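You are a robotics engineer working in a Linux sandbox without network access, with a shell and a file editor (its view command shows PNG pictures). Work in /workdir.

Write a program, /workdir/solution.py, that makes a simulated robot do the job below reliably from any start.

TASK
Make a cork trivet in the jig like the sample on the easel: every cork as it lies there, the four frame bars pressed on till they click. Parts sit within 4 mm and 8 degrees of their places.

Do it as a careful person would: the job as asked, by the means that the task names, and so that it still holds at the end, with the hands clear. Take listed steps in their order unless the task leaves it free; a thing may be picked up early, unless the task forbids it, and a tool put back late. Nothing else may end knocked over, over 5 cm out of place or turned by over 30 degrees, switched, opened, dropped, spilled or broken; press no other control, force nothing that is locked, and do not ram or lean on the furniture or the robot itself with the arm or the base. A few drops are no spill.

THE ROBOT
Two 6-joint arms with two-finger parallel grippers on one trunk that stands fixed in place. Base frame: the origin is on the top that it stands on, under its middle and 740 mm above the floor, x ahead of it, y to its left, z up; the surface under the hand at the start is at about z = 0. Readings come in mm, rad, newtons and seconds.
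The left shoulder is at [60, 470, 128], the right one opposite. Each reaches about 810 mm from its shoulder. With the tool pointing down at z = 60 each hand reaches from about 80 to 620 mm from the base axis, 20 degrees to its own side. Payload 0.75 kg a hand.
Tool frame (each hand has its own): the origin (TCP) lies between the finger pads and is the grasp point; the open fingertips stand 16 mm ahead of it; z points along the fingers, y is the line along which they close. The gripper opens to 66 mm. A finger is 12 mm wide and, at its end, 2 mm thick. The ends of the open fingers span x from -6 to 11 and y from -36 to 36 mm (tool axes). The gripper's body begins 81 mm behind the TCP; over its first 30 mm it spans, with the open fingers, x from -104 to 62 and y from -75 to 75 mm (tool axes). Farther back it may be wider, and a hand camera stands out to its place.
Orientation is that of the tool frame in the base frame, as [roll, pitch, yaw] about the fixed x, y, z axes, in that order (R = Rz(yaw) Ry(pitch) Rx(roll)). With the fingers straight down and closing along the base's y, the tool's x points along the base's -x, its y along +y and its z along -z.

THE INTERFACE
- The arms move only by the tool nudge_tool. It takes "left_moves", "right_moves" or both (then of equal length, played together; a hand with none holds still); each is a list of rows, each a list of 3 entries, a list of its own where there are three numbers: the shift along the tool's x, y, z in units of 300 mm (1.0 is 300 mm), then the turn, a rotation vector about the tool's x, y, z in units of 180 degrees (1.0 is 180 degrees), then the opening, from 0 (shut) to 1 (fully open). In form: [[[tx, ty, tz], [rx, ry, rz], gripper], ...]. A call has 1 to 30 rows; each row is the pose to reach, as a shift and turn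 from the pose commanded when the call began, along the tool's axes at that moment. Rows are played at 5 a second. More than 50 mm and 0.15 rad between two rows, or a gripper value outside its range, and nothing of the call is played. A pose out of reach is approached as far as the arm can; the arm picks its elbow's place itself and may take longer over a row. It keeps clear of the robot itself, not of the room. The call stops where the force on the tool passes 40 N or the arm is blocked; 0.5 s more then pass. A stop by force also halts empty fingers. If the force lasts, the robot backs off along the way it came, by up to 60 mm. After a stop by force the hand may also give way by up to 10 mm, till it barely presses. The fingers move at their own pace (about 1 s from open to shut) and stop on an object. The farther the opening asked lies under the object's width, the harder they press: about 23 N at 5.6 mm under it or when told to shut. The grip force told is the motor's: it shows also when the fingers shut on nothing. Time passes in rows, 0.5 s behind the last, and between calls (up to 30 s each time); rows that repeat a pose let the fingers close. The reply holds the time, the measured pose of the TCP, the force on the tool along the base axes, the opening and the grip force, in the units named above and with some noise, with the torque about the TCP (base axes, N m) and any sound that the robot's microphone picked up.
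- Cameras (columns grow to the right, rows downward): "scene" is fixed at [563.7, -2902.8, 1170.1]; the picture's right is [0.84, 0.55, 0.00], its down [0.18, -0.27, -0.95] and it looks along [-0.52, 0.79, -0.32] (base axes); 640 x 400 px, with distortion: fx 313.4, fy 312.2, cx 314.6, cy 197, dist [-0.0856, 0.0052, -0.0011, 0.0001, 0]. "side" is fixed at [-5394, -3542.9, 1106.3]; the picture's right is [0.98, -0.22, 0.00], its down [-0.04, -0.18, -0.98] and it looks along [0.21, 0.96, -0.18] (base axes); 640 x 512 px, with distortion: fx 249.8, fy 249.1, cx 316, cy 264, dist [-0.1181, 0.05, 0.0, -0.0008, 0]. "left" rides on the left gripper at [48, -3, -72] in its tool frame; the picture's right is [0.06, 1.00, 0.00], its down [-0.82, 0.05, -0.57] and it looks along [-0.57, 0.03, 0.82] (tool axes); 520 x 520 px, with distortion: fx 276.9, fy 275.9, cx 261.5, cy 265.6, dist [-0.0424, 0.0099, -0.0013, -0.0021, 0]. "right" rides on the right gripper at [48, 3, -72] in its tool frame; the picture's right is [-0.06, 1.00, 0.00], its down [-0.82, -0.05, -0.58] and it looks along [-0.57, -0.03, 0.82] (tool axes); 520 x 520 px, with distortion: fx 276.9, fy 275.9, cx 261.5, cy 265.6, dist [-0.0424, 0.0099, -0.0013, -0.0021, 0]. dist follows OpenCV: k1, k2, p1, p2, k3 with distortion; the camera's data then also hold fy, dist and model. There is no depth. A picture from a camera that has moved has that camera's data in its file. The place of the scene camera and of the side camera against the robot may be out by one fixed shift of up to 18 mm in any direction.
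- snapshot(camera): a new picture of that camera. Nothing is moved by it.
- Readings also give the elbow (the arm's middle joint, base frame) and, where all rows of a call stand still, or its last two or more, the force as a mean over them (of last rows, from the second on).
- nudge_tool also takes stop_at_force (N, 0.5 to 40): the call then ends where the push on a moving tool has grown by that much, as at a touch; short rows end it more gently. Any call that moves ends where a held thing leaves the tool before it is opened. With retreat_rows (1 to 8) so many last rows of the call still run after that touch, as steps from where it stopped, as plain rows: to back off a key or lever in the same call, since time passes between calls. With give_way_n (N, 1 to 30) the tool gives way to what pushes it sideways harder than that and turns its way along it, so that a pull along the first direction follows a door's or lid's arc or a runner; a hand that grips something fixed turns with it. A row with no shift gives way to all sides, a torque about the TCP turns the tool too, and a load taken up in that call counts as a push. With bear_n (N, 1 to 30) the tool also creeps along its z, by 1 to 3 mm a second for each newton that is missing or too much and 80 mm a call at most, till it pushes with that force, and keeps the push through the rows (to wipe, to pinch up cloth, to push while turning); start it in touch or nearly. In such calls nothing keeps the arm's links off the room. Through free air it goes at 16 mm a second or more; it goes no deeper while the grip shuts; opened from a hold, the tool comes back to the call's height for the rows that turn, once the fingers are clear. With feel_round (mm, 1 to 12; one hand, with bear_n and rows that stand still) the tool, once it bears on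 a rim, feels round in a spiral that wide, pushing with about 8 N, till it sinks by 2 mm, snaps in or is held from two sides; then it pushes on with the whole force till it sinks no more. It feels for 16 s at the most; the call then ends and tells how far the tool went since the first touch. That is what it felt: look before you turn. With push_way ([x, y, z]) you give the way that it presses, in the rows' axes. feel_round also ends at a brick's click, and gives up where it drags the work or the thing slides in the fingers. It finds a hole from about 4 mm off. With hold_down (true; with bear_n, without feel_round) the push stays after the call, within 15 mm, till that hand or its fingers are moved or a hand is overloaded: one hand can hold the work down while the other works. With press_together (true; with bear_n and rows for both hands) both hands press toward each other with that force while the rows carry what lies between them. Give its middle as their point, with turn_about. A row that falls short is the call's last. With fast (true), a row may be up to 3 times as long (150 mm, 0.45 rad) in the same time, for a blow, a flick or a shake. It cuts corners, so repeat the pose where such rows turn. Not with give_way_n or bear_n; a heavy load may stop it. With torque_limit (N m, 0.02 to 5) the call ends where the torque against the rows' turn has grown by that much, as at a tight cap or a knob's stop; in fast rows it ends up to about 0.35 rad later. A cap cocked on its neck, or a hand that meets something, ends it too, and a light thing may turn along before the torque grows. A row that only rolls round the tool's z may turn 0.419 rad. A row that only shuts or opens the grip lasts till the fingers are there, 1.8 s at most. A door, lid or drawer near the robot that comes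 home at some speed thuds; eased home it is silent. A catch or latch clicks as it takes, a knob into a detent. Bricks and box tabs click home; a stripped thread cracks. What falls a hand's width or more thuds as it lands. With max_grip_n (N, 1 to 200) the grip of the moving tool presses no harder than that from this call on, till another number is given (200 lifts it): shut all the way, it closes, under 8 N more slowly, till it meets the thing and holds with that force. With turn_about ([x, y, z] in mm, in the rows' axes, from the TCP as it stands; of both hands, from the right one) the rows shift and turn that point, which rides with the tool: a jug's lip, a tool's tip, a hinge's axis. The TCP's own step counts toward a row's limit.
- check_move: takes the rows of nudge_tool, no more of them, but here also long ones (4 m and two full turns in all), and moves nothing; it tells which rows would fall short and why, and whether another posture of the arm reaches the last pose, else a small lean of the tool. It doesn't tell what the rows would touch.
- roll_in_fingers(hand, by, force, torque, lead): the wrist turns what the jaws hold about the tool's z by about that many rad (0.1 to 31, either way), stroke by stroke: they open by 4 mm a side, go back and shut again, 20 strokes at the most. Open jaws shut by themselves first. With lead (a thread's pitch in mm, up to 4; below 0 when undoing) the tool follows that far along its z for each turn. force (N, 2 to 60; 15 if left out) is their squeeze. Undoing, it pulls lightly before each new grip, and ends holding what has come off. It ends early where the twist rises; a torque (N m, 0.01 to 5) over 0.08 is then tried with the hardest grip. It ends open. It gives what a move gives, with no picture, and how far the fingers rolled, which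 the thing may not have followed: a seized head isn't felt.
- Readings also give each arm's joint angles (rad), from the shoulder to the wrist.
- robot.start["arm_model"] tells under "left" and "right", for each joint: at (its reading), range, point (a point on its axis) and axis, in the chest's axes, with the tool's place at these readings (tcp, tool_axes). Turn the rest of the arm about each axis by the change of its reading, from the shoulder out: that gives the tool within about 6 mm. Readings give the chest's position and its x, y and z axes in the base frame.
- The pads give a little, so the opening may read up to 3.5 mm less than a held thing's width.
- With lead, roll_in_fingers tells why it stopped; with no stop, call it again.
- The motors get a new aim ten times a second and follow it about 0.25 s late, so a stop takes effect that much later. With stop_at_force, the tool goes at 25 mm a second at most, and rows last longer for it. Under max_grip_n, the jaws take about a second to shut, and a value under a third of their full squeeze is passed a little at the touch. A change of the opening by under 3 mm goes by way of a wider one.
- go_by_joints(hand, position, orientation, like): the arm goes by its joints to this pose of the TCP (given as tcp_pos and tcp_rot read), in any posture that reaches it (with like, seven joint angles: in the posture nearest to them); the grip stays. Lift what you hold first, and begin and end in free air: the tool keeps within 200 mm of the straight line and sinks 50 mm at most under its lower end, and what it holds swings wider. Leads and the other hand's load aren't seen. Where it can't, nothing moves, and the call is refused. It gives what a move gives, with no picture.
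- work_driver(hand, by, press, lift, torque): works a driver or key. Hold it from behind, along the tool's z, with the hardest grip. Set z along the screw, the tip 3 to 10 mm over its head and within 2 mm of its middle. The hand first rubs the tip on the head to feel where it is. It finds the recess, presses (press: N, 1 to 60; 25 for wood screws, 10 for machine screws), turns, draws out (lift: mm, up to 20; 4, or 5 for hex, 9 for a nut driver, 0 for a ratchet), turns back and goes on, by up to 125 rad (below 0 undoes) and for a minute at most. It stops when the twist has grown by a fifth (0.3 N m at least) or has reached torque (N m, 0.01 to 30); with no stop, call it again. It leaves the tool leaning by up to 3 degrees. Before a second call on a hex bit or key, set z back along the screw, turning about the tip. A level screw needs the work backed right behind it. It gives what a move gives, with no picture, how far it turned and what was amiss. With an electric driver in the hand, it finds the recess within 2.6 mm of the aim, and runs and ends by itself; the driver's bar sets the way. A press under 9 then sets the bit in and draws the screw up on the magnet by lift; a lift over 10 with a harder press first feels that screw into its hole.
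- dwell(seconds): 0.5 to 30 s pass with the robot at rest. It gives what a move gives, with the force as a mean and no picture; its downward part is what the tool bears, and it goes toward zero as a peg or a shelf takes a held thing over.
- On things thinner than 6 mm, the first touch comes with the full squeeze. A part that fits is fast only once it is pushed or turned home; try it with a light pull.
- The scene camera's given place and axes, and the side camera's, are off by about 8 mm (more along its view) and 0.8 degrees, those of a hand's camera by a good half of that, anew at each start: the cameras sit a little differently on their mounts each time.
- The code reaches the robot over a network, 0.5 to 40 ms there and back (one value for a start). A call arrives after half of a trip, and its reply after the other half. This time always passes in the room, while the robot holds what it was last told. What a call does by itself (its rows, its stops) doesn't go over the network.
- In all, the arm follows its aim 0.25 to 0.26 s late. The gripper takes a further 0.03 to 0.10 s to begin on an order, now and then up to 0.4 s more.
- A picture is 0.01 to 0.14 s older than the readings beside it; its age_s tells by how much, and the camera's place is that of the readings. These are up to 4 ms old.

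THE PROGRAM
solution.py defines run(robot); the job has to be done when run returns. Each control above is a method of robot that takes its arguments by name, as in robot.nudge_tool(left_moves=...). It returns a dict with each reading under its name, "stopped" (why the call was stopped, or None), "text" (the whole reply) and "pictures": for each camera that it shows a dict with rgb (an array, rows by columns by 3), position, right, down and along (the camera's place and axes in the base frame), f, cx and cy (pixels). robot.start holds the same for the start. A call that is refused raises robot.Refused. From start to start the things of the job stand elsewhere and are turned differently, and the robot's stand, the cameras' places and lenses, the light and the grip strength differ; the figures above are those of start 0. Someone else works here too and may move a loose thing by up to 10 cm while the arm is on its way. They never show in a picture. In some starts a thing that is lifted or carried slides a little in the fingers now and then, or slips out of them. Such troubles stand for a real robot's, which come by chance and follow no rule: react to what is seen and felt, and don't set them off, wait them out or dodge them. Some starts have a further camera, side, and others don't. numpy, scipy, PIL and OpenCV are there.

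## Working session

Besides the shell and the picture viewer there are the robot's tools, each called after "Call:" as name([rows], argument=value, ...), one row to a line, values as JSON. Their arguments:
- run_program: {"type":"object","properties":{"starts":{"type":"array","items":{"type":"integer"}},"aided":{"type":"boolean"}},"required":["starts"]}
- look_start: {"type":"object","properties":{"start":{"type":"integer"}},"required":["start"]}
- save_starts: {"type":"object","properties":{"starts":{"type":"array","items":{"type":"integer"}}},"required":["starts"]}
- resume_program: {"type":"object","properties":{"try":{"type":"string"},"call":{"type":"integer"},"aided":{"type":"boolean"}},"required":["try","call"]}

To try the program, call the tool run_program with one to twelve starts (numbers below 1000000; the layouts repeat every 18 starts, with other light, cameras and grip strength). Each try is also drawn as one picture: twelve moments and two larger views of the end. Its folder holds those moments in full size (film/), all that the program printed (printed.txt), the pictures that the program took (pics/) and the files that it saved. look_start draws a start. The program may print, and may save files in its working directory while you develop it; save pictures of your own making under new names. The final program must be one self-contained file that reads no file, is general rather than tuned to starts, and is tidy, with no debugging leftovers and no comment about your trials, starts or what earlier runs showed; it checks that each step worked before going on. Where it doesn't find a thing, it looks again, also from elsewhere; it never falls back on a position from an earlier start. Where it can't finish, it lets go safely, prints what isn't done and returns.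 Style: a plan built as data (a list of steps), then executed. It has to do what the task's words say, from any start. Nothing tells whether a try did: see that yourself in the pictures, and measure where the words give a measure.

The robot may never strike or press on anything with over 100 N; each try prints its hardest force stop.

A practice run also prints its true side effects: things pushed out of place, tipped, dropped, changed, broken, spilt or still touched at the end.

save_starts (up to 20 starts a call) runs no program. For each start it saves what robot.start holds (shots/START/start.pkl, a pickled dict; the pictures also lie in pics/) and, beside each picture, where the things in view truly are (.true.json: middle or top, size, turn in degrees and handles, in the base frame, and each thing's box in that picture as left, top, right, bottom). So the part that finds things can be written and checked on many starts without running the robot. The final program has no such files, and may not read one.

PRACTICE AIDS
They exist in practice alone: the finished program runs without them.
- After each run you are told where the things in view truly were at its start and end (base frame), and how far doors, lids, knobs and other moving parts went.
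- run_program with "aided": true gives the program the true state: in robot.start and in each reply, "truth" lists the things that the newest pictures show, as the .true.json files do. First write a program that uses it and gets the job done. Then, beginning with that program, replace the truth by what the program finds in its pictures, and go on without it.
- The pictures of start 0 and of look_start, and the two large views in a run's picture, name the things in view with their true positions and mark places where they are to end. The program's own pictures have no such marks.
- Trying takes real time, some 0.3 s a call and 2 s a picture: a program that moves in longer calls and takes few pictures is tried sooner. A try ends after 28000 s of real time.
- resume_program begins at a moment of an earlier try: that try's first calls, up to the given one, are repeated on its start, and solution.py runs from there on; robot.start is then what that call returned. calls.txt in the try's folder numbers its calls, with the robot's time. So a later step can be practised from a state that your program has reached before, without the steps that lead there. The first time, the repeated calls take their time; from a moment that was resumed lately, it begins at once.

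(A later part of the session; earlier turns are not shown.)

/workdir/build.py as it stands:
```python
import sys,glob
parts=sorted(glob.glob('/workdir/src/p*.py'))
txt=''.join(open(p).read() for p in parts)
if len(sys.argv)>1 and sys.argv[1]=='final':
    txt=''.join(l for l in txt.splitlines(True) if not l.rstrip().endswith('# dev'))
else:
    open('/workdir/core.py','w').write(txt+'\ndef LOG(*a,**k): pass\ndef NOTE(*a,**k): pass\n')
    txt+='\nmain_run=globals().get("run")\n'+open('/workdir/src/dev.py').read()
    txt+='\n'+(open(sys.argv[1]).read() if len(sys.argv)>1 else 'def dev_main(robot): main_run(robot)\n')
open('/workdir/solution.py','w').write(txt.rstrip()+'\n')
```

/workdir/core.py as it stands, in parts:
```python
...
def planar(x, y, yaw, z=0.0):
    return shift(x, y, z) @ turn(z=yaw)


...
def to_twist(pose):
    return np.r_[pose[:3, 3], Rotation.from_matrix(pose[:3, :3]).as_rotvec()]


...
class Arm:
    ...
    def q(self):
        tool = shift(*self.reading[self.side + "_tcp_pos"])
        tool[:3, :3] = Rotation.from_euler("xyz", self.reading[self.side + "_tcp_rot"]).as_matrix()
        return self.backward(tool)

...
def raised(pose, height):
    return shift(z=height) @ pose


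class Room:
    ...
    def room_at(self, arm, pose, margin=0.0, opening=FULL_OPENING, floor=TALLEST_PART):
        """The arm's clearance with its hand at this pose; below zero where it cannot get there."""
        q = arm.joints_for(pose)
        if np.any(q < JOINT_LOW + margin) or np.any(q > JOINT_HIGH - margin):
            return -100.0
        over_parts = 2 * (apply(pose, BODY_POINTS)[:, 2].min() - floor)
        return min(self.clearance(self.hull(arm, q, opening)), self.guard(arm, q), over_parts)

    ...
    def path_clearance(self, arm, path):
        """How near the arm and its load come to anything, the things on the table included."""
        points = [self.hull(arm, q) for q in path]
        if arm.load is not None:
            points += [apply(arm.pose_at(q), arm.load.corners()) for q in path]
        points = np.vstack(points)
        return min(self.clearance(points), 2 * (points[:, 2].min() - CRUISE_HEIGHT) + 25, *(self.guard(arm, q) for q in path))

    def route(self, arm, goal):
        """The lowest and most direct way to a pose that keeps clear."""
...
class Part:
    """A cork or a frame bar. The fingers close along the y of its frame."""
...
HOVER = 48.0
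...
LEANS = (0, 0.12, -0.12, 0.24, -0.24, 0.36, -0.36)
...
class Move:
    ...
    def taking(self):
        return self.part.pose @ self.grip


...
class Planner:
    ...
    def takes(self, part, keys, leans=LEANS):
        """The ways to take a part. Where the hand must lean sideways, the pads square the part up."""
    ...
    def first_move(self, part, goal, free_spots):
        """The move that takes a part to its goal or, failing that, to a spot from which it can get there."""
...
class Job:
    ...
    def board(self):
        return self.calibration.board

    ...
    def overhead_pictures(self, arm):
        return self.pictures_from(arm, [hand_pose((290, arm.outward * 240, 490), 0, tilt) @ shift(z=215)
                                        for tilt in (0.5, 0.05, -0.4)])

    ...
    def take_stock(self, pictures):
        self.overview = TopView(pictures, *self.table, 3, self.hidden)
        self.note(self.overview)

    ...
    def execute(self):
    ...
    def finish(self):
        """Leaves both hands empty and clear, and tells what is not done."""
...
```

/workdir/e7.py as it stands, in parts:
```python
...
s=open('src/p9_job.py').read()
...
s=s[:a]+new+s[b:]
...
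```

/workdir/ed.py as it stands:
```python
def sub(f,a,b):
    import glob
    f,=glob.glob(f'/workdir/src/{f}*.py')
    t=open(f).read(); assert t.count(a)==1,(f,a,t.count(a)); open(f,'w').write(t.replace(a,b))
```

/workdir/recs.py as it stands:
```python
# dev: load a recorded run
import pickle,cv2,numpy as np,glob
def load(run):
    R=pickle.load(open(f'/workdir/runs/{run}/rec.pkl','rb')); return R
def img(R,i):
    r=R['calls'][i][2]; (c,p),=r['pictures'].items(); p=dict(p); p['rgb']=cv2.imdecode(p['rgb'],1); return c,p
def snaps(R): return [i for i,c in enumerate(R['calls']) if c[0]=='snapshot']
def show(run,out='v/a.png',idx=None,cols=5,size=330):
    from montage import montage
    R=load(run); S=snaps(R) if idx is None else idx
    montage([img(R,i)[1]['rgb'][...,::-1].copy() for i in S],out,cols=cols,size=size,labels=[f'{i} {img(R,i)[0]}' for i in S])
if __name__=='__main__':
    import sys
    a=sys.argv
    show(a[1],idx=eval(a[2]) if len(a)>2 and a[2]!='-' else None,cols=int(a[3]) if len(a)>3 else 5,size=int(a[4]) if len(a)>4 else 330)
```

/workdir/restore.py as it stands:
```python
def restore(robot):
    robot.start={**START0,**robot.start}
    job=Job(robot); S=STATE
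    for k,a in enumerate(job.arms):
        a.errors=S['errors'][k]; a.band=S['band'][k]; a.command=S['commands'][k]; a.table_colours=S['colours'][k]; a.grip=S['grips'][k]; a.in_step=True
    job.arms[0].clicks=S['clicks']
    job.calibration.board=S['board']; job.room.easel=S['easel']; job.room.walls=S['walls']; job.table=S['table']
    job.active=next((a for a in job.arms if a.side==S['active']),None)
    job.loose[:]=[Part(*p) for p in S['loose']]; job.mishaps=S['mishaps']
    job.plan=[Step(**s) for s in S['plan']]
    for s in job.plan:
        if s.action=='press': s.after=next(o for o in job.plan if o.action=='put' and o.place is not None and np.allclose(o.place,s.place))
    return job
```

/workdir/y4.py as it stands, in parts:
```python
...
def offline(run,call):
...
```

View /workdir/v/a.png

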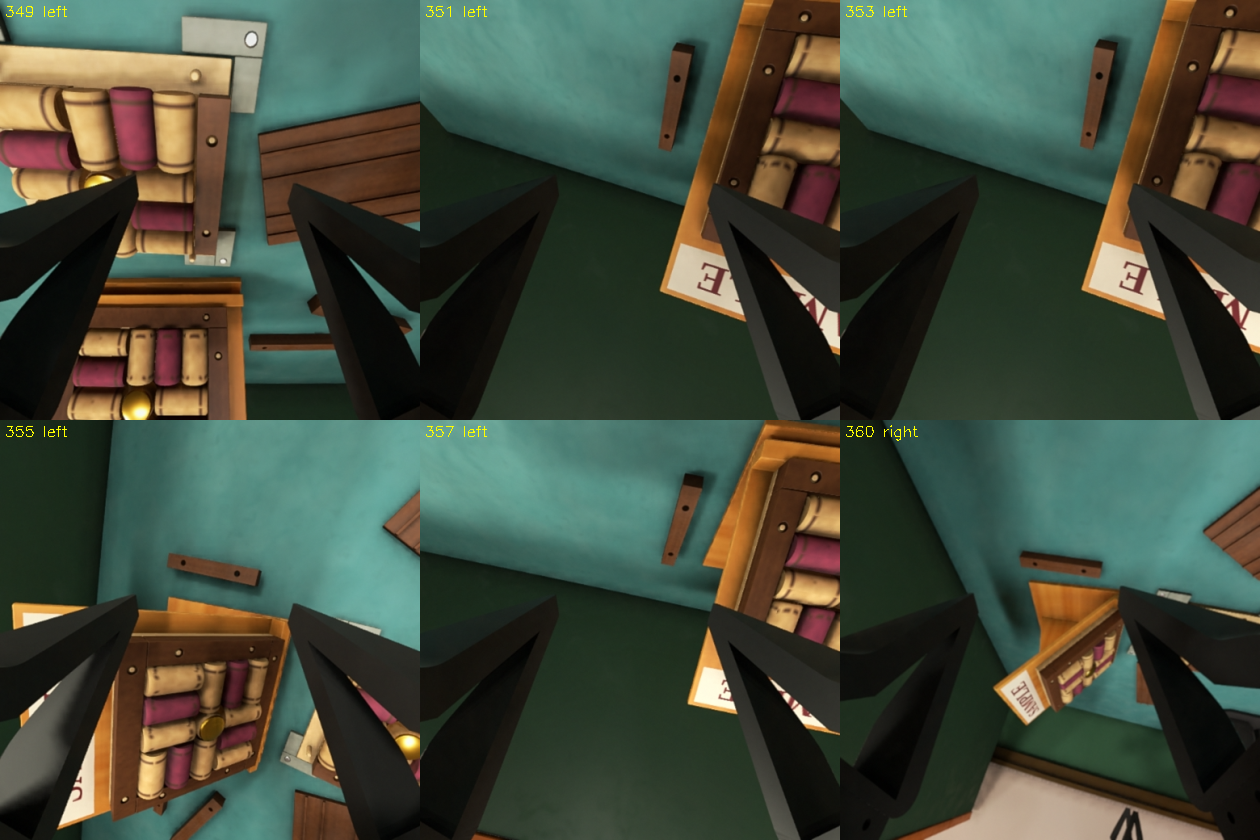

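```bash
cd /workdir; cat > e1.py <<'EOF'
from ed import sub
sub('p8','''LEANS = (0, 0.12, -0.12, 0.24, -0.24, 0.36, -0.36)
''','''LEANS = (0, 0.12, -0.12, 0.24, -0.24, 0.36, -0.36)
STEEP_LEANS = (0.41, -0.41, 0.46, -0.46)
''')
sub('p8','''AWKWARD = 2.0
''','''AWKWARD, CRAMPED = 2.0, 20.0            # efforts: one that is worth a detour, and one for a last resort
''')
sub('p8','''        if room > 6:
            room = min(room, self.room.room_at(arm, raised(pose, HOVER), 0.02))
        if room <= 6:
            return np.inf
''','''        if room > 0:
            room = min(room, self.room.room_at(arm, raised(pose, HOVER), 0.02))
        if room <= 0:
            return np.inf
''')
sub('p8','''        return 4 * (1 + pose[2, 2]) + max(0, 1 - room / 25) + 1.5 * max(0, 1 - q[2]) + 0.03 * abs(q[5]) + 0.7 * failures
''','''        tightness = max(0, 1 - room / 25) + (room <= 6) * (CRAMPED + 0.2 * (6 - room))
        return 4 * (1 + pose[2, 2]) + tightness + 1.5 * max(0, 1 - q[2]) + 0.03 * abs(q[5]) + 0.7 * failures
''')
sub('p8','''    def takes(self, part, keys, leans=LEANS):''','''    def takes(self, part, keys, leans=LEANS, most=CRAMPED):''')
sub('p8','''            if ways.get((arm, k), [np.inf])[0] > 0.5 + 3 * abs(lean):''','''            if ways.get((arm, k), [most])[0] > 0.5 + 3 * abs(lean):''')
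sub('p8','''                    if effort < ways.get((arm, k), [np.inf])[0]:
                        ways[arm, k] = effort, hand''','''                    if effort < ways.get((arm, k), [most])[0]:
                        ways[arm, k] = effort, hand''')
sub('p8','''            if effort < ways.get((arm, k), [np.inf])[0]:
                ways[arm, k] = effort, pose @ holds[k]''','''            if effort < ways.get((arm, k), [CRAMPED])[0]:
                ways[arm, k] = effort, pose @ holds[k]''')
sub('p8','''        takes = self.takes(part, keys)
''','''        takes = self.takes(part, keys) or self.takes(part, keys, LEANS + STEEP_LEANS, np.inf)
''')
sub('p9','''self.room.room_at(arm, pose) > 6:''','''self.room.room_at(arm, pose) > 0:''')
EOF
python e1.py; python build.py; cat > y7.py <<'EOF'
from y4 import *
job=offline('027_start16',349)
for pose in [planar(559,-19.9,0.0,8),planar(560,-16,0.0,8),planar(560,-14,0.0,8),planar(560,-16,0.06,8)]:
    bar=Part('short',pose); job.loose.append(bar)
    st=[s for s in job.plan if s.due][0]; t=time.time()
    m=job.planner.first_move(bar,job.board@st.place,job.free_spots)
    job.loose.remove(bar)
    if m is None: print('none',time.time()-t); continue
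    print(m.arm.side,m.cost,m.final,m.goal[:3,3],m.taking[:3,3],m.taking[:3,2],to_twist(m.held),time.time()-t)
    path=job.room.route(m.arm,raised(m.taking,HOVER))
    print([round(job.room.path_clearance(m.arm,[q])) for q in path])
EOF
python y7.py
```

```text
right 2.6301562197449346 False [ 324. -136.    8.] [529.   -19.9    9.76] [ 0.27  0.4  -0.88] [-28.81   0.     8.39  -0.    -2.84  -0.  ] 2.292508840560913
[163, 159, 174, 190, 210, 216, 202, 179, 156, 135, 110, 85, 60, 35, 7]
right 23.16621342431166 False [ 324. -136.    8.] [530.   -16.     9.99] [ 0.13  0.44 -0.89] [-29.74   0.     3.99  -0.    -2.99  -0.  ] 1.3004200458526611
[164, 160, 175, 192, 213, 212, 198, 179, 156, 136, 112, 87, 61, 34, 5]
right 23.665275889241805 False [ 324. -136.    8.] [530.   -14.     9.99] [ 0.13  0.44 -0.89] [-29.74   0.     3.99  -0.    -2.99  -0.  ] 1.1182281970977783
[164, 160, 175, 193, 213, 212, 198, 178, 155, 135, 111, 85, 59, 32, 3]
right 2.880961206838525 False [ 324. -136.    8.] [530.05 -17.8   10.48] [ 0.24  0.46 -0.86] [-28.81   0.     8.39  -0.    -2.84  -0.  ] 1.118847131729126
[163, 158, 173, 190, 212, 215, 202, 182, 160, 137, 113, 89, 64, 37, 7]
```

Call:
run_program(starts=[16,20,39,58,77,96], aided=true)

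```text
start 16: the program ran to its end; ended at 825 s after 521 calls; force stops 0; side effects: none; picture: runs/028_start16/film.png
truly, at the start (base frame, mm): pale cork middle [357.0, 249.0, 18.0], turned 15.0 degrees; red cork middle [333.0, -158.0, 18.0], turned -29.0 degrees; pale cork middle [341.0, 311.0, 18.0], turned 15.0 degrees; pale cork middle [324.0, 373.0, 18.0], turned 15.0 degrees; red cork middle [364.0, -102.0, 18.0], turned -29.0 degrees; pale cork middle [307.0, 434.0, 18.0], turned 15.0 degrees; pale cork middle [303.0, 234.0, 18.0], turned 15.0 degrees; red cork middle [284.0, -131.0, 18.0], turned -29.0 degrees; pale cork middle [287.0, 296.0, 18.0], turned 15.0 degrees; pale cork middle [270.0, 358.0, 18.0], turned 15.0 degrees; red cork middle [315.0, -75.0, 18.0], turned -29.0 degrees; pale cork middle [253.0, 420.0, 18.0], turned 15.0 degrees; long frame bar middle [567.0, 318.0, 8.0], turned -88.0 degrees; long frame bar middle [498.0, 373.0, 8.0], turned -110.0 degrees; short frame bar middle [498.0, -171.0, 8.0], turned -98.0 degrees; short frame bar middle [578.0, -74.0, 8.0], turned 108.0 degrees
truly, at the end (base frame, mm): pale cork middle [367.0, 137.0, 20.0], turned 0.0 degrees; red cork middle [358.0, 76.0, 20.0], turned 90.0 degrees; pale cork middle [358.0, 52.0, 20.0], turned -90.0 degrees; pale cork middle [284.0, 98.0, 20.0], turned -90.0 degrees; red cork middle [284.0, 122.0, 20.0], turned 90.0 degrees; pale cork middle [358.0, 102.0, 20.0], turned -90.0 degrees; pale cork middle [284.0, 146.0, 20.0], turned 90.0 degrees; red cork middle [298.0, 62.0, 20.0], turned 0.0 degrees; pale cork middle [273.0, 62.0, 20.0], turned 0.0 degrees; pale cork middle [319.0, 135.0, 20.0], turned 0.0 degrees; red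 cork middle [343.0, 136.0, 20.0], turned 0.0 degrees; pale cork middle [322.0, 62.0, 20.0], turned 0.0 degrees; gold capped cork middle [319.0, 99.0, 22.0], turned 142.0 degrees; long frame bar middle [390.0, 99.0, 16.0], turned 90.0 degrees; long frame bar middle [252.0, 99.0, 16.0], turned -90.0 degrees; short frame bar middle [321.0, 168.0, 16.0], turned 90.0 degrees
Trouble with setting the left bar on its pegs: the part is not where it was.
Trouble with setting the right bar on its pegs: the part is not where it was.
The trivet is finished.

start 20: the program ran to its end; ended at 753 s after 508 calls; force stops 0; side effects: none; picture: runs/028_start20/film.png
truly, at the start (base frame, mm): pale cork middle [263.0, 235.0, 18.0], turned 0.0 degrees; red cork middle [277.0, -154.0, 18.0], turned 19.0 degrees; pale cork middle [263.0, 299.0, 18.0], turned 0.0 degrees; pale cork middle [263.0, 363.0, 18.0], turned 0.0 degrees; red cork middle [256.0, -94.0, 18.0], turned 19.0 degrees; pale cork middle [262.0, 427.0, 18.0], turned 0.0 degrees; red cork middle [224.0, -173.0, 18.0], turned 19.0 degrees; pale cork middle [207.0, 299.0, 18.0], turned 0.0 degrees; pale cork middle [207.0, 363.0, 18.0], turned 0.0 degrees; red cork middle [203.0, -112.0, 18.0], turned 19.0 degrees; pale cork middle [206.0, 427.0, 18.0], turned 0.0 degrees; long frame bar middle [472.0, 269.0, 8.0], turned 65.0 degrees; long frame bar middle [430.0, 445.0, 8.0], turned -109.0 degrees; short frame bar middle [352.0, -150.0, 8.0], turned 12.0 degrees; short frame bar middle [512.0, -151.0, 8.0], turned -152.0 degrees; trivet board middle [270.0, 50.0, 12.0], turned -90.0 degrees
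truly, at the end (base frame, mm): pale cork middle [317.0, 86.0, 20.0], turned 180.0 degrees; red cork middle [247.0, 13.0, 20.0], turned -180.0 degrees; pale cork middle [307.0, 2.0, 20.0], turned 90.0 degrees; pale cork middle [269.0, 85.0, 20.0], turned -180.0 degrees; red cork middle [293.0, 85.0, 20.0], turned 0.0 degrees; pale cork middle [272.0, 14.0, 20.0], turned 180.0 degrees; pale cork middle [233.0, 96.0, 20.0], turned -90.0 degrees; red cork middle [307.0, 26.0, 20.0], turned 90.0 degrees; pale cork middle [223.0, 13.0, 20.0], turned 180.0 degrees; pale cork middle [233.0, 48.0, 20.0], turned -90.0 degrees; red cork middle [233.0, 72.0, 20.0], turned 90.0 degrees; pale cork middle [307.0, 50.0, 20.0], turned -90.0 degrees; gold capped cork middle [268.0, 49.0, 22.0], turned 32.0 degrees; long frame bar middle [339.0, 49.0, 16.0], turned 90.0 degrees; long frame bar middle [201.0, 49.0, 16.0], turned -90.0 degrees; short frame bar middle [270.0, 118.0, 16.0], turned 90.0 degrees
Trouble with setting the right bar on its pegs: the right arm fell short: stopped in row 10 (right hand): the held thing left the tool; the commanded pose is now the measured one.
Trouble with setting the right bar on its pegs: the right arm fell short: stopped in row 9 (right hand): the held thing left the tool; the commanded pose is now the measured one.
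The trivet is finished.

start 39: the program ran to its end; ended at 647 s after 439 calls; force stops 0; side effects: none; picture: runs/028_start39/film.png
truly, at the start (base frame, mm): pale cork middle [233.0, 286.0, 18.0], turned -7.0 degrees; red cork middle [332.0, -212.0, 18.0], turned -31.0 degrees; pale cork middle [241.0, 349.0, 18.0], turned -7.0 degrees; pale cork middle [249.0, 413.0, 18.0], turned -7.0 degrees; red cork middle [365.0, -157.0, 18.0], turned -31.0 degrees; pale cork middle [258.0, 476.0, 18.0], turned -7.0 degrees; red cork middle [284.0, -183.0, 18.0], turned -31.0 degrees; red cork middle [317.0, -128.0, 18.0], turned -31.0 degrees; pale cork middle [202.0, 483.0, 18.0], turned -7.0 degrees; long frame bar middle [345.0, 438.0, 8.0], turned -93.0 degrees; long frame bar middle [532.0, 349.0, 8.0], turned 59.0 degrees; short frame bar middle [355.0, -47.0, 8.0], turned -85.0 degrees; short frame bar middle [508.0, -245.0, 8.0], turned -40.0 degrees; cork rest middle [218.0, 384.0, 5.0], turned -97.0 degrees; cork rest middle [325.0, -170.0, 5.0], turned -121.0 degrees; trivet board middle [320.0, 100.0, 12.0], turned -90.0 degrees
truly, at the end (base frame, mm): pale cork middle [367.0, 136.0, 20.0], turned 0.0 degrees; red cork middle [357.0, 77.0, 20.0], turned 90.0 degrees; pale cork middle [274.0, 63.0, 20.0], turned 0.0 degrees; pale cork middle [318.0, 135.0, 20.0], turned 0.0 degrees; red cork middle [283.0, 122.0, 20.0], turned 90.0 degrees; pale cork middle [322.0, 62.0, 20.0], turned 0.0 degrees; pale cork middle [283.0, 147.0, 20.0], turned -90.0 degrees; red cork middle [298.0, 63.0, 20.0], turned 0.0 degrees; pale cork middle [357.0, 52.0, 20.0], turned -90.0 degrees; pale cork middle [283.0, 97.0, 20.0], turned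 -90.0 degrees; red cork middle [343.0, 136.0, 20.0], turned -180.0 degrees; pale cork middle [358.0, 101.0, 20.0], turned -90.0 degrees; gold capped cork middle [322.0, 99.0, 22.0], turned 1.0 degrees; long frame bar middle [251.0, 99.0, 16.0], turned 90.0 degrees; long frame bar middle [389.0, 99.0, 16.0], turned -90.0 degrees; short frame bar middle [320.0, 168.0, 16.0], turned -90.0 degrees
The trivet is finished.

start 58: the program ran to its end; ended at 711 s after 476 calls; force stops 0; side effects: none; picture: runs/028_start58/film.png
truly, at the start (base frame, mm): pale cork middle [336.0, 251.0, 18.0], turned -5.0 degrees; red cork middle [392.0, -254.0, 18.0], turned -20.0 degrees; pale cork middle [342.0, 315.0, 18.0], turned -5.0 degrees; pale cork middle [348.0, 378.0, 18.0], turned -5.0 degrees; red cork middle [414.0, -194.0, 18.0], turned -20.0 degrees; pale cork middle [353.0, 442.0, 18.0], turned -5.0 degrees; pale cork middle [280.0, 256.0, 18.0], turned -5.0 degrees; red cork middle [340.0, -235.0, 18.0], turned -20.0 degrees; pale cork middle [286.0, 320.0, 18.0], turned -5.0 degrees; pale cork middle [292.0, 383.0, 18.0], turned -5.0 degrees; red cork middle [361.0, -175.0, 18.0], turned -20.0 degrees; pale cork middle [298.0, 447.0, 18.0], turned -5.0 degrees; long frame bar middle [157.0, 330.0, 8.0], turned -115.0 degrees; long frame bar middle [526.0, 364.0, 8.0], turned -96.0 degrees; short frame bar middle [439.0, -412.0, 8.0], turned -158.0 degrees; short frame bar middle [528.0, -276.0, 8.0], turned 132.0 degrees
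truly, at the end (base frame, mm): pale cork middle [367.0, 86.0, 20.0], turned 0.0 degrees; red cork middle [358.0, 27.0, 20.0], turned -90.0 degrees; pale cork middle [358.0, 2.0, 20.0], turned 90.0 degrees; pale cork middle [319.0, 86.0, 20.0], turned 0.0 degrees; red cork middle [284.0, 72.0, 20.0], turned 90.0 degrees; pale cork middle [322.0, 12.0, 20.0], turned 0.0 degrees; pale cork middle [284.0, 96.0, 20.0], turned 90.0 degrees; red cork middle [298.0, 12.0, 20.0], turned 180.0 degrees; pale cork middle [274.0, 13.0, 20.0], turned 0.0 degrees; pale cork middle [284.0, 47.0, 20.0], turned 90.0 degrees; red cork middle [343.0, 86.0, 20.0], turned 0.0 degrees; pale cork middle [358.0, 51.0, 20.0], turned 90.0 degrees; gold capped cork middle [322.0, 48.0, 22.0], turned 22.0 degrees; long frame bar middle [252.0, 49.0, 16.0], turned -90.0 degrees; long frame bar middle [390.0, 49.0, 16.0], turned -90.0 degrees; short frame bar middle [321.0, -20.0, 16.0], turned 90.0 degrees
The trivet is finished.

start 77: the program ran to its end; ended at 720 s after 493 calls; force stops 0; side effects: none; picture: runs/028_start77/film.png
truly, at the start (base frame, mm): pale cork middle [317.0, 254.0, 18.0], turned 11.0 degrees; red cork middle [213.0, -230.0, 18.0], turned -28.0 degrees; pale cork middle [305.0, 317.0, 18.0], turned 11.0 degrees; pale cork middle [293.0, 379.0, 18.0], turned 11.0 degrees; red cork middle [242.0, -173.0, 18.0], turned -28.0 degrees; pale cork middle [281.0, 442.0, 18.0], turned 11.0 degrees; pale cork middle [262.0, 243.0, 18.0], turned 11.0 degrees; red cork middle [163.0, -204.0, 18.0], turned -28.0 degrees; pale cork middle [250.0, 306.0, 18.0], turned 11.0 degrees; pale cork middle [238.0, 369.0, 18.0], turned 11.0 degrees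; red cork middle [193.0, -147.0, 18.0], turned -28.0 degrees; pale cork middle [226.0, 432.0, 18.0], turned 11.0 degrees; gold capped cork middle [236.0, -391.0, 14.0], turned -152.0 degrees; long frame bar middle [557.0, 301.0, 8.0], turned -156.0 degrees; long frame bar middle [395.0, 338.0, 8.0], turned 105.0 degrees; short frame bar middle [488.0, -151.0, 8.0], turned -128.0 degrees
truly, at the end (base frame, mm): pale cork middle [367.0, 85.0, 20.0], turned 0.0 degrees; red cork middle [358.0, 27.0, 20.0], turned -90.0 degrees; pale cork middle [358.0, 2.0, 20.0], turned -90.0 degrees; pale cork middle [283.0, 47.0, 20.0], turned 90.0 degrees; red cork middle [343.0, 86.0, 20.0], turned -180.0 degrees; pale cork middle [358.0, 52.0, 20.0], turned 90.0 degrees; pale cork middle [284.0, 96.0, 20.0], turned -90.0 degrees; red cork middle [299.0, 12.0, 20.0], turned 180.0 degrees; pale cork middle [274.0, 12.0, 20.0], turned 180.0 degrees; pale cork middle [318.0, 86.0, 20.0], turned 0.0 degrees; red cork middle [283.0, 72.0, 20.0], turned 90.0 degrees; pale cork middle [322.0, 12.0, 20.0], turned 0.0 degrees; gold capped cork middle [321.0, 48.0, 22.0], turned 42.0 degrees; long frame bar middle [252.0, 49.0, 16.0], turned -90.0 degrees; long frame bar middle [390.0, 49.0, 16.0], turned 90.0 degrees; short frame bar middle [321.0, 118.0, 16.0], turned -90.0 degrees
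The trivet is finished.

start 96: the program ran to its end; ended at 752 s after 516 calls; force stops 0; side effects: none; picture: runs/028_start96/film.png
truly, at the start (base frame, mm): pale cork middle [290.0, 230.0, 18.0], turned -24.0 degrees; red cork middle [398.0, -236.0, 18.0], turned 3.0 degrees; pale cork middle [317.0, 289.0, 18.0], turned -24.0 degrees; pale cork middle [343.0, 347.0, 18.0], turned -24.0 degrees; red cork middle [394.0, -172.0, 18.0], turned 3.0 degrees; pale cork middle [369.0, 405.0, 18.0], turned -24.0 degrees; pale cork middle [239.0, 253.0, 18.0], turned -24.0 degrees; red cork middle [342.0, -239.0, 18.0], turned 3.0 degrees; pale cork middle [266.0, 312.0, 18.0], turned -24.0 degrees; pale cork middle [292.0, 370.0, 18.0], turned -24.0 degrees; red cork middle [338.0, -176.0, 18.0], turned 3.0 degrees; pale cork middle [318.0, 428.0, 18.0], turned -24.0 degrees; gold capped cork middle [450.0, -386.0, 14.0], turned -95.0 degrees; long frame bar middle [529.0, 404.0, 8.0], turned -109.0 degrees; long frame bar middle [547.0, 242.0, 8.0], turned -2.0 degrees; short frame bar middle [362.0, -95.0, 8.0], turned 110.0 degrees
truly, at the end (base frame, mm): pale cork middle [368.0, 86.0, 20.0], turned 0.0 degrees; red cork middle [358.0, 26.0, 20.0], turned 90.0 degrees; pale cork middle [274.0, 13.0, 20.0], turned 0.0 degrees; pale cork middle [319.0, 85.0, 20.0], turned 0.0 degrees; red cork middle [344.0, 85.0, 20.0], turned 180.0 degrees; pale cork middle [322.0, 13.0, 20.0], turned 0.0 degrees; pale cork middle [284.0, 96.0, 20.0], turned -90.0 degrees; red cork middle [299.0, 13.0, 20.0], turned 180.0 degrees; pale cork middle [358.0, 2.0, 20.0], turned -90.0 degrees; pale cork middle [284.0, 48.0, 20.0], turned -90.0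 degrees; red cork middle [284.0, 71.0, 20.0], turned 90.0 degrees; pale cork middle [358.0, 50.0, 20.0], turned 90.0 degrees; gold capped cork middle [320.0, 49.0, 22.0], turned 130.0 degrees; long frame bar middle [252.0, 49.0, 16.0], turned -90.0 degrees; long frame bar middle [390.0, 49.0, 16.0], turned -90.0 degrees; short frame bar middle [321.0, 118.0, 16.0], turned -90.0 degrees
The trivet is finished.
```

```bash
cd /workdir; cat sm.py; python sm.py 028; awk '/STEP setting the left bar/,/STEP setting the far bar/' runs/028_start16/log.txt | grep -v "settle\|board" | cut -c1-170 | head -70
```

```text
# dev: short summary of runs
import sys,glob,re
for d in sorted(glob.glob(f'/workdir/runs/{sys.argv[1]}*'),key=lambda d:(d.split('_')[0],int(d.split('start')[1]))):
    try: L=open(d+'/log.txt').read().splitlines()
    except Exception: print(d,'no log'); continue
    print('==',d.split('/')[-1],L[-1])
    step=''
    for l in L:
        if 'STEP' in l: step=l.split('STEP')[1].strip()
        if re.search('TROUBLE|REFUSED|STOPPED|pop|thud|replan|plan ',l): print('  ',l[:170],'|',step[:45])
    dn=[l for l in L if '  down' in l and '] [' in l.split('down')[1]]
    print('   bar downs',' '.join(l.split('down ')[1].split('] [')[0]+']' for l in dn))
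    print('   press',' '.join(l.split('press ')[1].split()[0]+':'+l.split()[-1] for l in L if '  press' in l))
== 028_start16 [520 825s] real 930.51 cpu 46.27
   [43 72s] plan rrrrppppppppgssllllss [317.98 100.05] [506. 118.] | finding the jig, the sample and the parts Non
   [334 502s] TROUBLE the part is not where it was | setting the left bar on its pegs short
   [393 611s] TROUBLE the part is not where it was | setting the right bar on its pegs short
   bar downs 
   press 8:1 8:2 8:3 8:4
== 028_start20 [507 753s] real 875.66 cpu 42.60
   [43 71s] plan rrrrppppppppgssllllss [271.35  49.61] [482.  76.] | finding the jig, the sample and the parts Non
   [358 502s] STOPPED stopped in row 10 (right hand): the held thing left the tool; the commanded pose is now the measured one | setting the right bar on its pegs short
   [358 502s] TROUBLE the right arm fell short: stopped in row 10 (right hand): the held thing left the tool; the commanded pose is now the measured one | setting the right bar on its pegs short
   [373 526s] STOPPED stopped in row 9 (right hand): the held thing left the tool; the commanded pose is now the measured one | setting the right bar on its pegs short
   [373 526s] TROUBLE the right arm fell short: stopped in row 9 (right hand): the held thing left the tool; the commanded pose is now the measured one | setting the right bar on its pegs short
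   bar downs 
   press 8:1 8:2 8:3 8:4
== 028_start39 [438 647s] real 752.32 cpu 31.84
   [43 69s] plan rrrrppppppppgssllllss [320.07  96.09] [562.  58.] | finding the jig, the sample and the parts Non
   bar downs 
   press 8:1 8:2 8:3 8:4
== 028_start58 [475 711s] real 793.38 cpu 32.98
   [43 70s] plan rrrrppppppppgssllllss [318.43  57.29] [510. 104.] | finding the jig, the sample and the parts Non
   bar downs 
   press 8:1 8:2 8:3 8:4
== 028_start77 [492 720s] real 832.29 cpu 33.94
   [43 70s] plan rrrrppppppppgssllllss [320.68  51.6 ] [540.  46.] | finding the jig, the sample and the parts Non
   bar downs 
   press 8:1 8:2 8:3 8:4
== 028_start96 [515 752s] real 855.44 cpu 32.52
   [43 72s] plan rrrrppppppppgssllllss [315.9  51.3] [544.  54.] | finding the jig, the sample and the parts Non
   bar downs 
   press 8:1 8:2 8:3 8:4
[311 463s] STEP setting the left bar on its pegs short
[311 463s]   move right 0.58 False [575.   -74.21   8.  ] 0.83
[314 472s]   measure short 1 [ 1.  1. nan  1.  1.  1.] [-1.58  0.48 -0.05  0.   -0.   -0.  ]
[316 474s]   measure short 1 [1.   1.    nan 1.   0.88 1.  ] [ 0.1  -0.26 -0.12  0.   -0.   -0.  ]
[318 477s]   gripped 16.70 [-0.63 -0.84 -1.82]
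[320 479s]   measure short 1 [1.   1.    nan 1.   0.92 0.83] [ 2.91  0.2   0.75  0.   -0.01  0.01]
[322 483s]   measure short 18 [0.97 1.    nan 1.   0.62 1.  ] [ 1.17 -0.03 -1.04  0.    0.   -0.  ]
[328 491s]   move left 0.05 True [156.   8.   8.] 1.00
[331 499s]   measure short 1 [1.   1.   1.    nan 1.   0.75] [ 2.02  0.23 -1.21  0.   -0.   -0.03]
[334 502s]   measure short 5 [ 0.  0.  0. nan  0.  0.] [0. 0. 0. 0. 0. 0.]
[334 502s] TROUBLE the part is not where it was
[342 517s]   measure red 3 [ nan  nan  nan  nan 0.5  0.83] [0.03 1.66 0.11 0.   0.   0.  ]
[342 517s]   sits laying the middle cork of the far left quarter [0.03 1.66 0.11 0.   0.   0.  ]
[342 517s]   measure red 3 [ nan  nan  nan  nan 0.62 0.88] [ 0.11  2.49 -0.1  -0.   -0.    0.01]
[342 517s]   sits laying the middle cork of the near left quarter [ 0.11  2.49 -0.1  -0.   -0.    0.01]
[342 517s]   measure red 3 [ nan  nan  nan  nan 0.67 0.79] [-0.1   1.22  0.07  0.   -0.   -0.  ]
[342 517s]   sits laying the middle cork of the near right quarter [-0.1   1.22  0.07  0.   -0.   -0.  ]
[342 517s]   measure red 3 [ nan  nan  nan  nan 0.5  0.67] [ 0.01  0.55 -0.05 -0.    0.   -0.01]
[342 517s]   sits laying the middle cork of the far right quarter [ 0.01  0.55 -0.05 -0.    0.   -0.01]
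[342 517s]   measure pale 1 [ nan  nan  nan  nan 1.   0.92] [-0.09  0.48 -0.23 -0.    0.   -0.  ]
[342 517s]   sits laying the outer cork of the far left quarter [-0.09  0.48 -0.23 -0.    0.   -0.  ]
[342 517s]   measure pale 1 [ nan  nan  nan  nan 1.   0.71] [ 0.21  1.   -0.71 -0.   -0.    0.  ]
[342 517s]   sits laying the outer cork of the near left quarter [ 0.21  1.   -0.71 -0.   -0.    0.  ]
[342 517s]   measure pale 1 [ nan  nan  nan  nan 1.   0.96] [ 0.11  0.93 -0.61 -0.   -0.    0.  ]
[342 517s]   sits laying the outer cork of the near right quarter [ 0.11  0.93 -0.61 -0.   -0.    0.  ]
[342 517s]   measure pale 1 [ nan  nan  nan  nan 1.   0.92] [-0.15  1.75 -0.34 -0.    0.   -0.01]
[342 517s]   sits laying the outer cork of the far right quarter [-0.15  1.75 -0.34 -0.    0.   -0.01]
[342 517s]   measure pale 1 [ nan  nan  nan  nan 1.   0.96] [-0.12  0.59 -0.44 -0.    0.   -0.  ]
[342 517s]   sits laying the inner cork of the far left quarter [-0.12  0.59 -0.44 -0.    0.   -0.  ]
[342 517s]   measure pale 1 [ nan  nan  nan  nan 1.   0.92] [-0.08  0.41 -0.9  -0.    0.   -0.01]
[342 517s]   sits laying the inner cork of the near left quarter [-0.08  0.41 -0.9  -0.    0.   -0.01]
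[342 517s]   measure pale 1 [ nan  nan  nan  nan 1.   0.96] [ 0.16  1.17 -0.56 -0.   -0.    0.01]
[342 517s]   sits laying the inner cork of the near right quarter [ 0.16  1.17 -0.56 -0.   -0.    0.01]
[342 517s]   measure pale 1 [ nan  nan  nan  nan 1.   0.92] [-0.17  1.35 -0.27 -0.    0.   -0.01]
[342 517s]   sits laying the inner cork of the far right quarter [-0.17  1.35 -0.27 -0.    0.   -0.01]
[342 517s]   measure gold 1 [0.88 0.79  nan  nan  nan  nan] [-1.15  1.59  2.18 -0.   -0.   -0.  ]
[342 517s]   sits standing the gold-capped cork [-1.15  1.59  2.18 -0.   -0.   -0.  ]
[342 517s]   audit 13 0
[342 517s] STEP setting the left bar on its pegs short
[342 517s]   move left 0.13 True [141.27  -2.48   6.79] 1.00
[344 522s]   measure short 5 [ 0.  0. nan  0.  0.  0.] [0. 0. 0. 0. 0. 0.]
[344 522s]   noted l(81,-26)55
[344 522s]   move right 0.03 False [ 497.   -173.21    8.  ] 0.78
[347 532s]   measure short 3 [1.   1.   1.    nan 0.92 0.79] [-0.5   0.05 -0.59 -0.   -0.   -0.05]
[349 534s]   measure short 1 [1.   1.   1.    nan 0.79 1.  ] [ 0.04 -0.23 -0.23 -0.   -0.    0.  ]
[351 538s]   gripped 16.90 [-0.26 -0.49 -0.16]
[353 539s]   measure short 1 [ 1.  1. nan  1.  1.  1.] [ 1.67  0.04 -0.88  0.01 -0.02  0.  ]
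[355 543s]   measure short 18 [1.   1.    nan 1.   0.67 0.92] [ 0.58  0.03 -0.55  0.    0.   -0.  ]
[361 552s]   move left 0.05 True [180.   8.   8.] 1.00
[364 560s]   measure short 1 [1.   1.   1.    nan 1.   0.83] [-0.45  0.05 -1.12  0.   -0.   -0.  ]
[366 562s]   measure short 1 [1.   1.   1.    nan 1.   0.75] [ 0.14 -0.18  0.04  0.   -0.   -0.  ]
[368 566s]   gripped 16.80 [-0.2   0.31 -0.06]
[370 567s]   measure short 1 [1.   1.    nan 1.   0.96 1.  ] [ 0.65 -0.18  0.14  0.   -0.01 -0.01]
[373 572s]   measure short 1 [0.98 0.97  nan 1.   1.   1.  ] [-0.57 -0.06  0.51 -0.    0.    0.  ]
[376 574s]   measure short 1 [0.93 1.    nan 1.   1.   1.  ] [-0.73 -0.06  0.71 -0.    0.    0.  ]
[381 588s]   measure short 1 [0.85 1.    nan 1.   0.88 1.  ] [-0.43  0.13  0.54  0.   -0.    0.  ]
[381 588s]   bar at 1.30 [ 0.22 -1.4   9.03  0.   -0.   -0.  ] 9.04
[386 594s] STEP setting the right bar on its pegs short
[388 598s]   noted s(81,-42)96
[388 598s]   move right 0.57 False [ 81.27 -42.48   8.  ] 0.96
[391 609s]   measure short 5 [1.   1.    nan 1.   0.79 0.58] [ 2.09 -1.01 -2.43  0.    0.   -0.  ]
[393 611s]   measure short 5 [1.   1.    nan 1.   0.62 0.54] [ 0.24  0.13 -0.12  0.    0.    0.  ]
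[393 611s] TROUBLE the part is not where it was
[394 613s] STEP setting the right bar on its pegs short
[394 613s]   move right 1.22 False [ 81.78 -40.89   5.57] 1.00
[396 616s]   measure short 1 [0.83 1.    nan 1.   0.96 1.  ] [ 2.13 -0.8  -0.47  0.   -0.   -0.  ]
[398 618s]   measure short 1 [0.67 1.    nan 1.   1.   1.  ] [ 0.03  0.21  0.03  0.   -0.   -0.  ]
[400 621s]   gripped 16.80 [-1.73 -0.12 -1.45]
[402 623s]   measure short 1 [1.   1.    nan 1.   1.   0.96] [0.14 0.11 0.55 0.01 0.   0.  ]
[404 624s]   measure short 8 [1.   1.    nan 1.   0.67 1.  ] [ 0.67  0.03 -0.27  0.01  0.   -0.  ]
```

View /workdir/runs/028_start16/film.png

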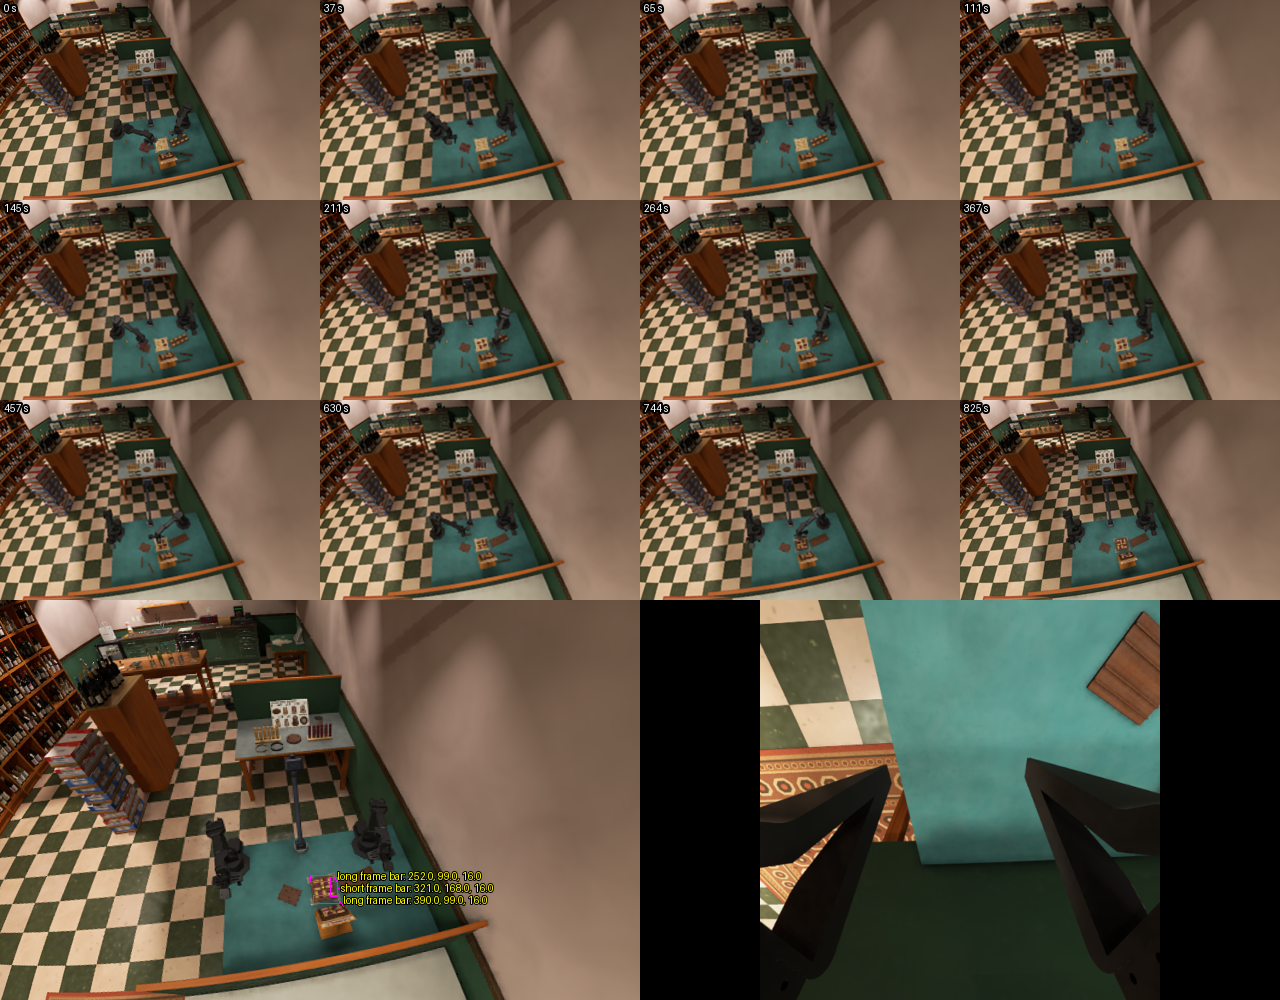

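```bash
cd /workdir; cat mkstate.py restore.py; ls *.py | tr '\n' ' '; sed -n 345,353p runs/027_start16/calls.txt | cut -c1-150; cat d5.py | head -60
```

```text
# dev: writes a python literal of the program state noted in a run (for resume tests)
import sys,pickle,base64,zlib
from recs import *
def blob(run,call=None):
    R=load(run); st=[n for n in R['notes'] if n['tag']=='state' and (call is None or n['call']==call)][-1]
    start={k:v for k,v in R['start'].items() if k in('arm_model','chest position')}
    return st['call'],base64.b64encode(zlib.compress(pickle.dumps((start,st)))).decode()
if __name__=='__main__':
    c,b=blob(sys.argv[1],int(sys.argv[2]) if len(sys.argv)>2 else None)
    open('state_blob.py','w').write(f'import base64,zlib\nSTART0,STATE=_pickle.loads(zlib.decompress(base64.b64decode("{b}")))\n'); print('call',c)
def restore(robot):
    robot.start={**START0,**robot.start}
    job=Job(robot); S=STATE
    for k,a in enumerate(job.arms):
        a.errors=S['errors'][k]; a.band=S['band'][k]; a.command=S['commands'][k]; a.table_colours=S['colours'][k]; a.grip=S['grips'][k]; a.in_step=True
    job.arms[0].clicks=S['clicks']
    job.calibration.board=S['board']; job.room.easel=S['easel']; job.room.walls=S['walls']; job.table=S['table']
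    job.active=next((a for a in job.arms if a.side==S['active']),None)
    job.loose[:]=[Part(*p) for p in S['loose']]; job.mishaps=S['mishaps']
    job.plan=[Step(**s) for s in S['plan']]
    for s in job.plan:
        if s.action=='press': s.after=next(o for o in job.plan if o.action=='put' and o.place is not None and np.allclose(o.place,s.place))
    return job
a1.py a2.py a3.py a4.py a5.py a6.py a7.py a8.py a9.py build.py cols.py core.py d1.py d2.py d3.py d3_body.py d4.py d5.py d6.py d7.py d7_body.py d8.py devlib.py e1.py e2.py e3.py e4.py e5.py e6.py e7.py e8.py e9.py ed.py kin.py leads.py mkstate.py montage.py off2.py offline.py ortho.py q1.py q2.py q3.py q4.py q5.py q6.py q7.py q8.py q9.py recs.py restore.py sm.py solution.py state_blob.py t1.py t2.py t3.py t4.py t5.py t6.py t7.py u1.py u2.py u3.py u4.py u5.py u6.py u7.py u8.py u9.py vis0.py w1.py w2.py w3.py w4.py w5.py w6.py w7.py w8.py w9.py x1.py x2.py x3.py x4.py y1.py y2.py y3.py y4.py y5.py y6.py y7.py 345 523.1 s snapshot
346 525.1 s nudge_tool
347 526.7 s nudge_tool
348 527.8 s nudge_tool
349 528.8 s nudge_tool
350 528.8 s snapshot
351 531.0 s nudge_tool
352 531.0 s snapshot
353 533.9 s nudge_tool
# dev: opens the fingers now and then during a carry, to practise the recovery
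def dev_main(robot):
    rng=np.random.default_rng(int(abs(robot.start['left_tcp_pos'][0]*1000+robot.start['right_tcp_pos'][1]*10)))
    job=Job(robot); plain=Arm.send; drops={}
    def send(arm,commands):
        if arm.load is not None and arm.grip==0:
            step=next(s for s in job.plan if s.due)
            for k,c in enumerate(commands):
                over=np.abs(apply(inverse(job.board),c[:3,3])[:2]).max()<110
                hazard=0.004*{'gold':5,'long':1.2,'short':1.2}.get(arm.load.kind,1)*(2 if over else 1)*(c[2,3]>62)*1.5
                if drops.get(step.name,0)<2 and rng.random()<hazard:
                    drops[step.name]=drops.get(step.name,0)+1
                    arm.grip=0; 
                    if k: plain(arm,commands[:k])
                    arm.grip=(arm.load.width+6)/66; plain(arm,[commands[k]]*4); arm.grip=0; plain(arm,[commands[k]]*5)
                    LOG('DROPPED',arm.load.kind,apply(inverse(job.board),arm.pose[:3,3]))
                    raise Trouble('dropped')
        plain(arm,commands)
    Arm.send=send
    job.execute(); job.finish()
```

```bash
cd /workdir; python mkstate.py 027_start16 349; cat > body1.py <<'EOF'
def dev_main(robot):
    job=restore(robot)
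    job.take_stock([p for arm in job.arms for p in job.overhead_pictures(arm)])
    step=next(s for s in job.plan if s.due)
    for s in job.plan:
        if not s.done and s is not step: s.tries=99
    step.tries=3
    job.execute(); job.finish()
EOF
cat state_blob.py restore.py body1.py > d9.py; python build.py d9.py
```

```text
call 349
```

Call:
resume_program(try="027_start16", call=349, aided=true)

```text
start 16: the program ran to its end; ended at 622 s after 58 calls; force stops 0; side effects: none; picture: runs/029_start16/film.png
truly, at the start (base frame, mm): pale cork middle [357.0, 249.0, 18.0], turned 15.0 degrees; red cork middle [333.0, -158.0, 18.0], turned -29.0 degrees; pale cork middle [341.0, 311.0, 18.0], turned 15.0 degrees; pale cork middle [324.0, 373.0, 18.0], turned 15.0 degrees; red cork middle [364.0, -102.0, 18.0], turned -29.0 degrees; pale cork middle [307.0, 434.0, 18.0], turned 15.0 degrees; pale cork middle [303.0, 234.0, 18.0], turned 15.0 degrees; red cork middle [284.0, -131.0, 18.0], turned -29.0 degrees; pale cork middle [287.0, 296.0, 18.0], turned 15.0 degrees; pale cork middle [270.0, 358.0, 18.0], turned 15.0 degrees; red cork middle [315.0, -75.0, 18.0], turned -29.0 degrees; pale cork middle [253.0, 420.0, 18.0], turned 15.0 degrees; long frame bar middle [567.0, 318.0, 8.0], turned -88.0 degrees; long frame bar middle [498.0, 373.0, 8.0], turned -110.0 degrees; short frame bar middle [498.0, -171.0, 8.0], turned -98.0 degrees; short frame bar middle [578.0, -74.0, 8.0], turned 108.0 degrees
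truly, at the end (base frame, mm): pale cork middle [368.0, 137.0, 20.0], turned 180.0 degrees; red cork middle [357.0, 79.0, 20.0], turned 90.0 degrees; pale cork middle [358.0, 54.0, 20.0], turned -90.0 degrees; pale cork middle [283.0, 98.0, 20.0], turned 90.0 degrees; pale cork middle [360.0, 102.0, 20.0], turned 90.0 degrees; red cork middle [297.0, 64.0, 20.0], turned 1.0 degrees; pale cork middle [272.0, 64.0, 20.0], turned 0.0 degrees; pale cork middle [318.0, 137.0, 20.0], turned 0.0 degrees; red cork middle [344.0, 137.0, 20.0], turned -180.0 degrees; pale cork middle [322.0, 64.0, 20.0], turned 0.0 degrees; gold capped cork middle [319.0, 101.0, 22.0], turned 142.0 degrees; long frame bar middle [567.0, 318.0, 8.0], turned -88.0 degrees; long frame bar middle [498.0, 373.0, 8.0], turned -110.0 degrees; short frame bar middle [320.0, 170.0, 17.0], turned 90.0 degrees; short frame bar middle [320.0, 32.0, 17.0], turned 89.0 degrees; cork rest middle [301.0, 337.0, 5.0], turned -75.0 degrees
Not done: setting the far bar on its pegs; setting the near bar on its pegs; pressing the near bar home; pressing the far bar home; pressing the right bar home; pressing the left bar home; checking the trivet.
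```

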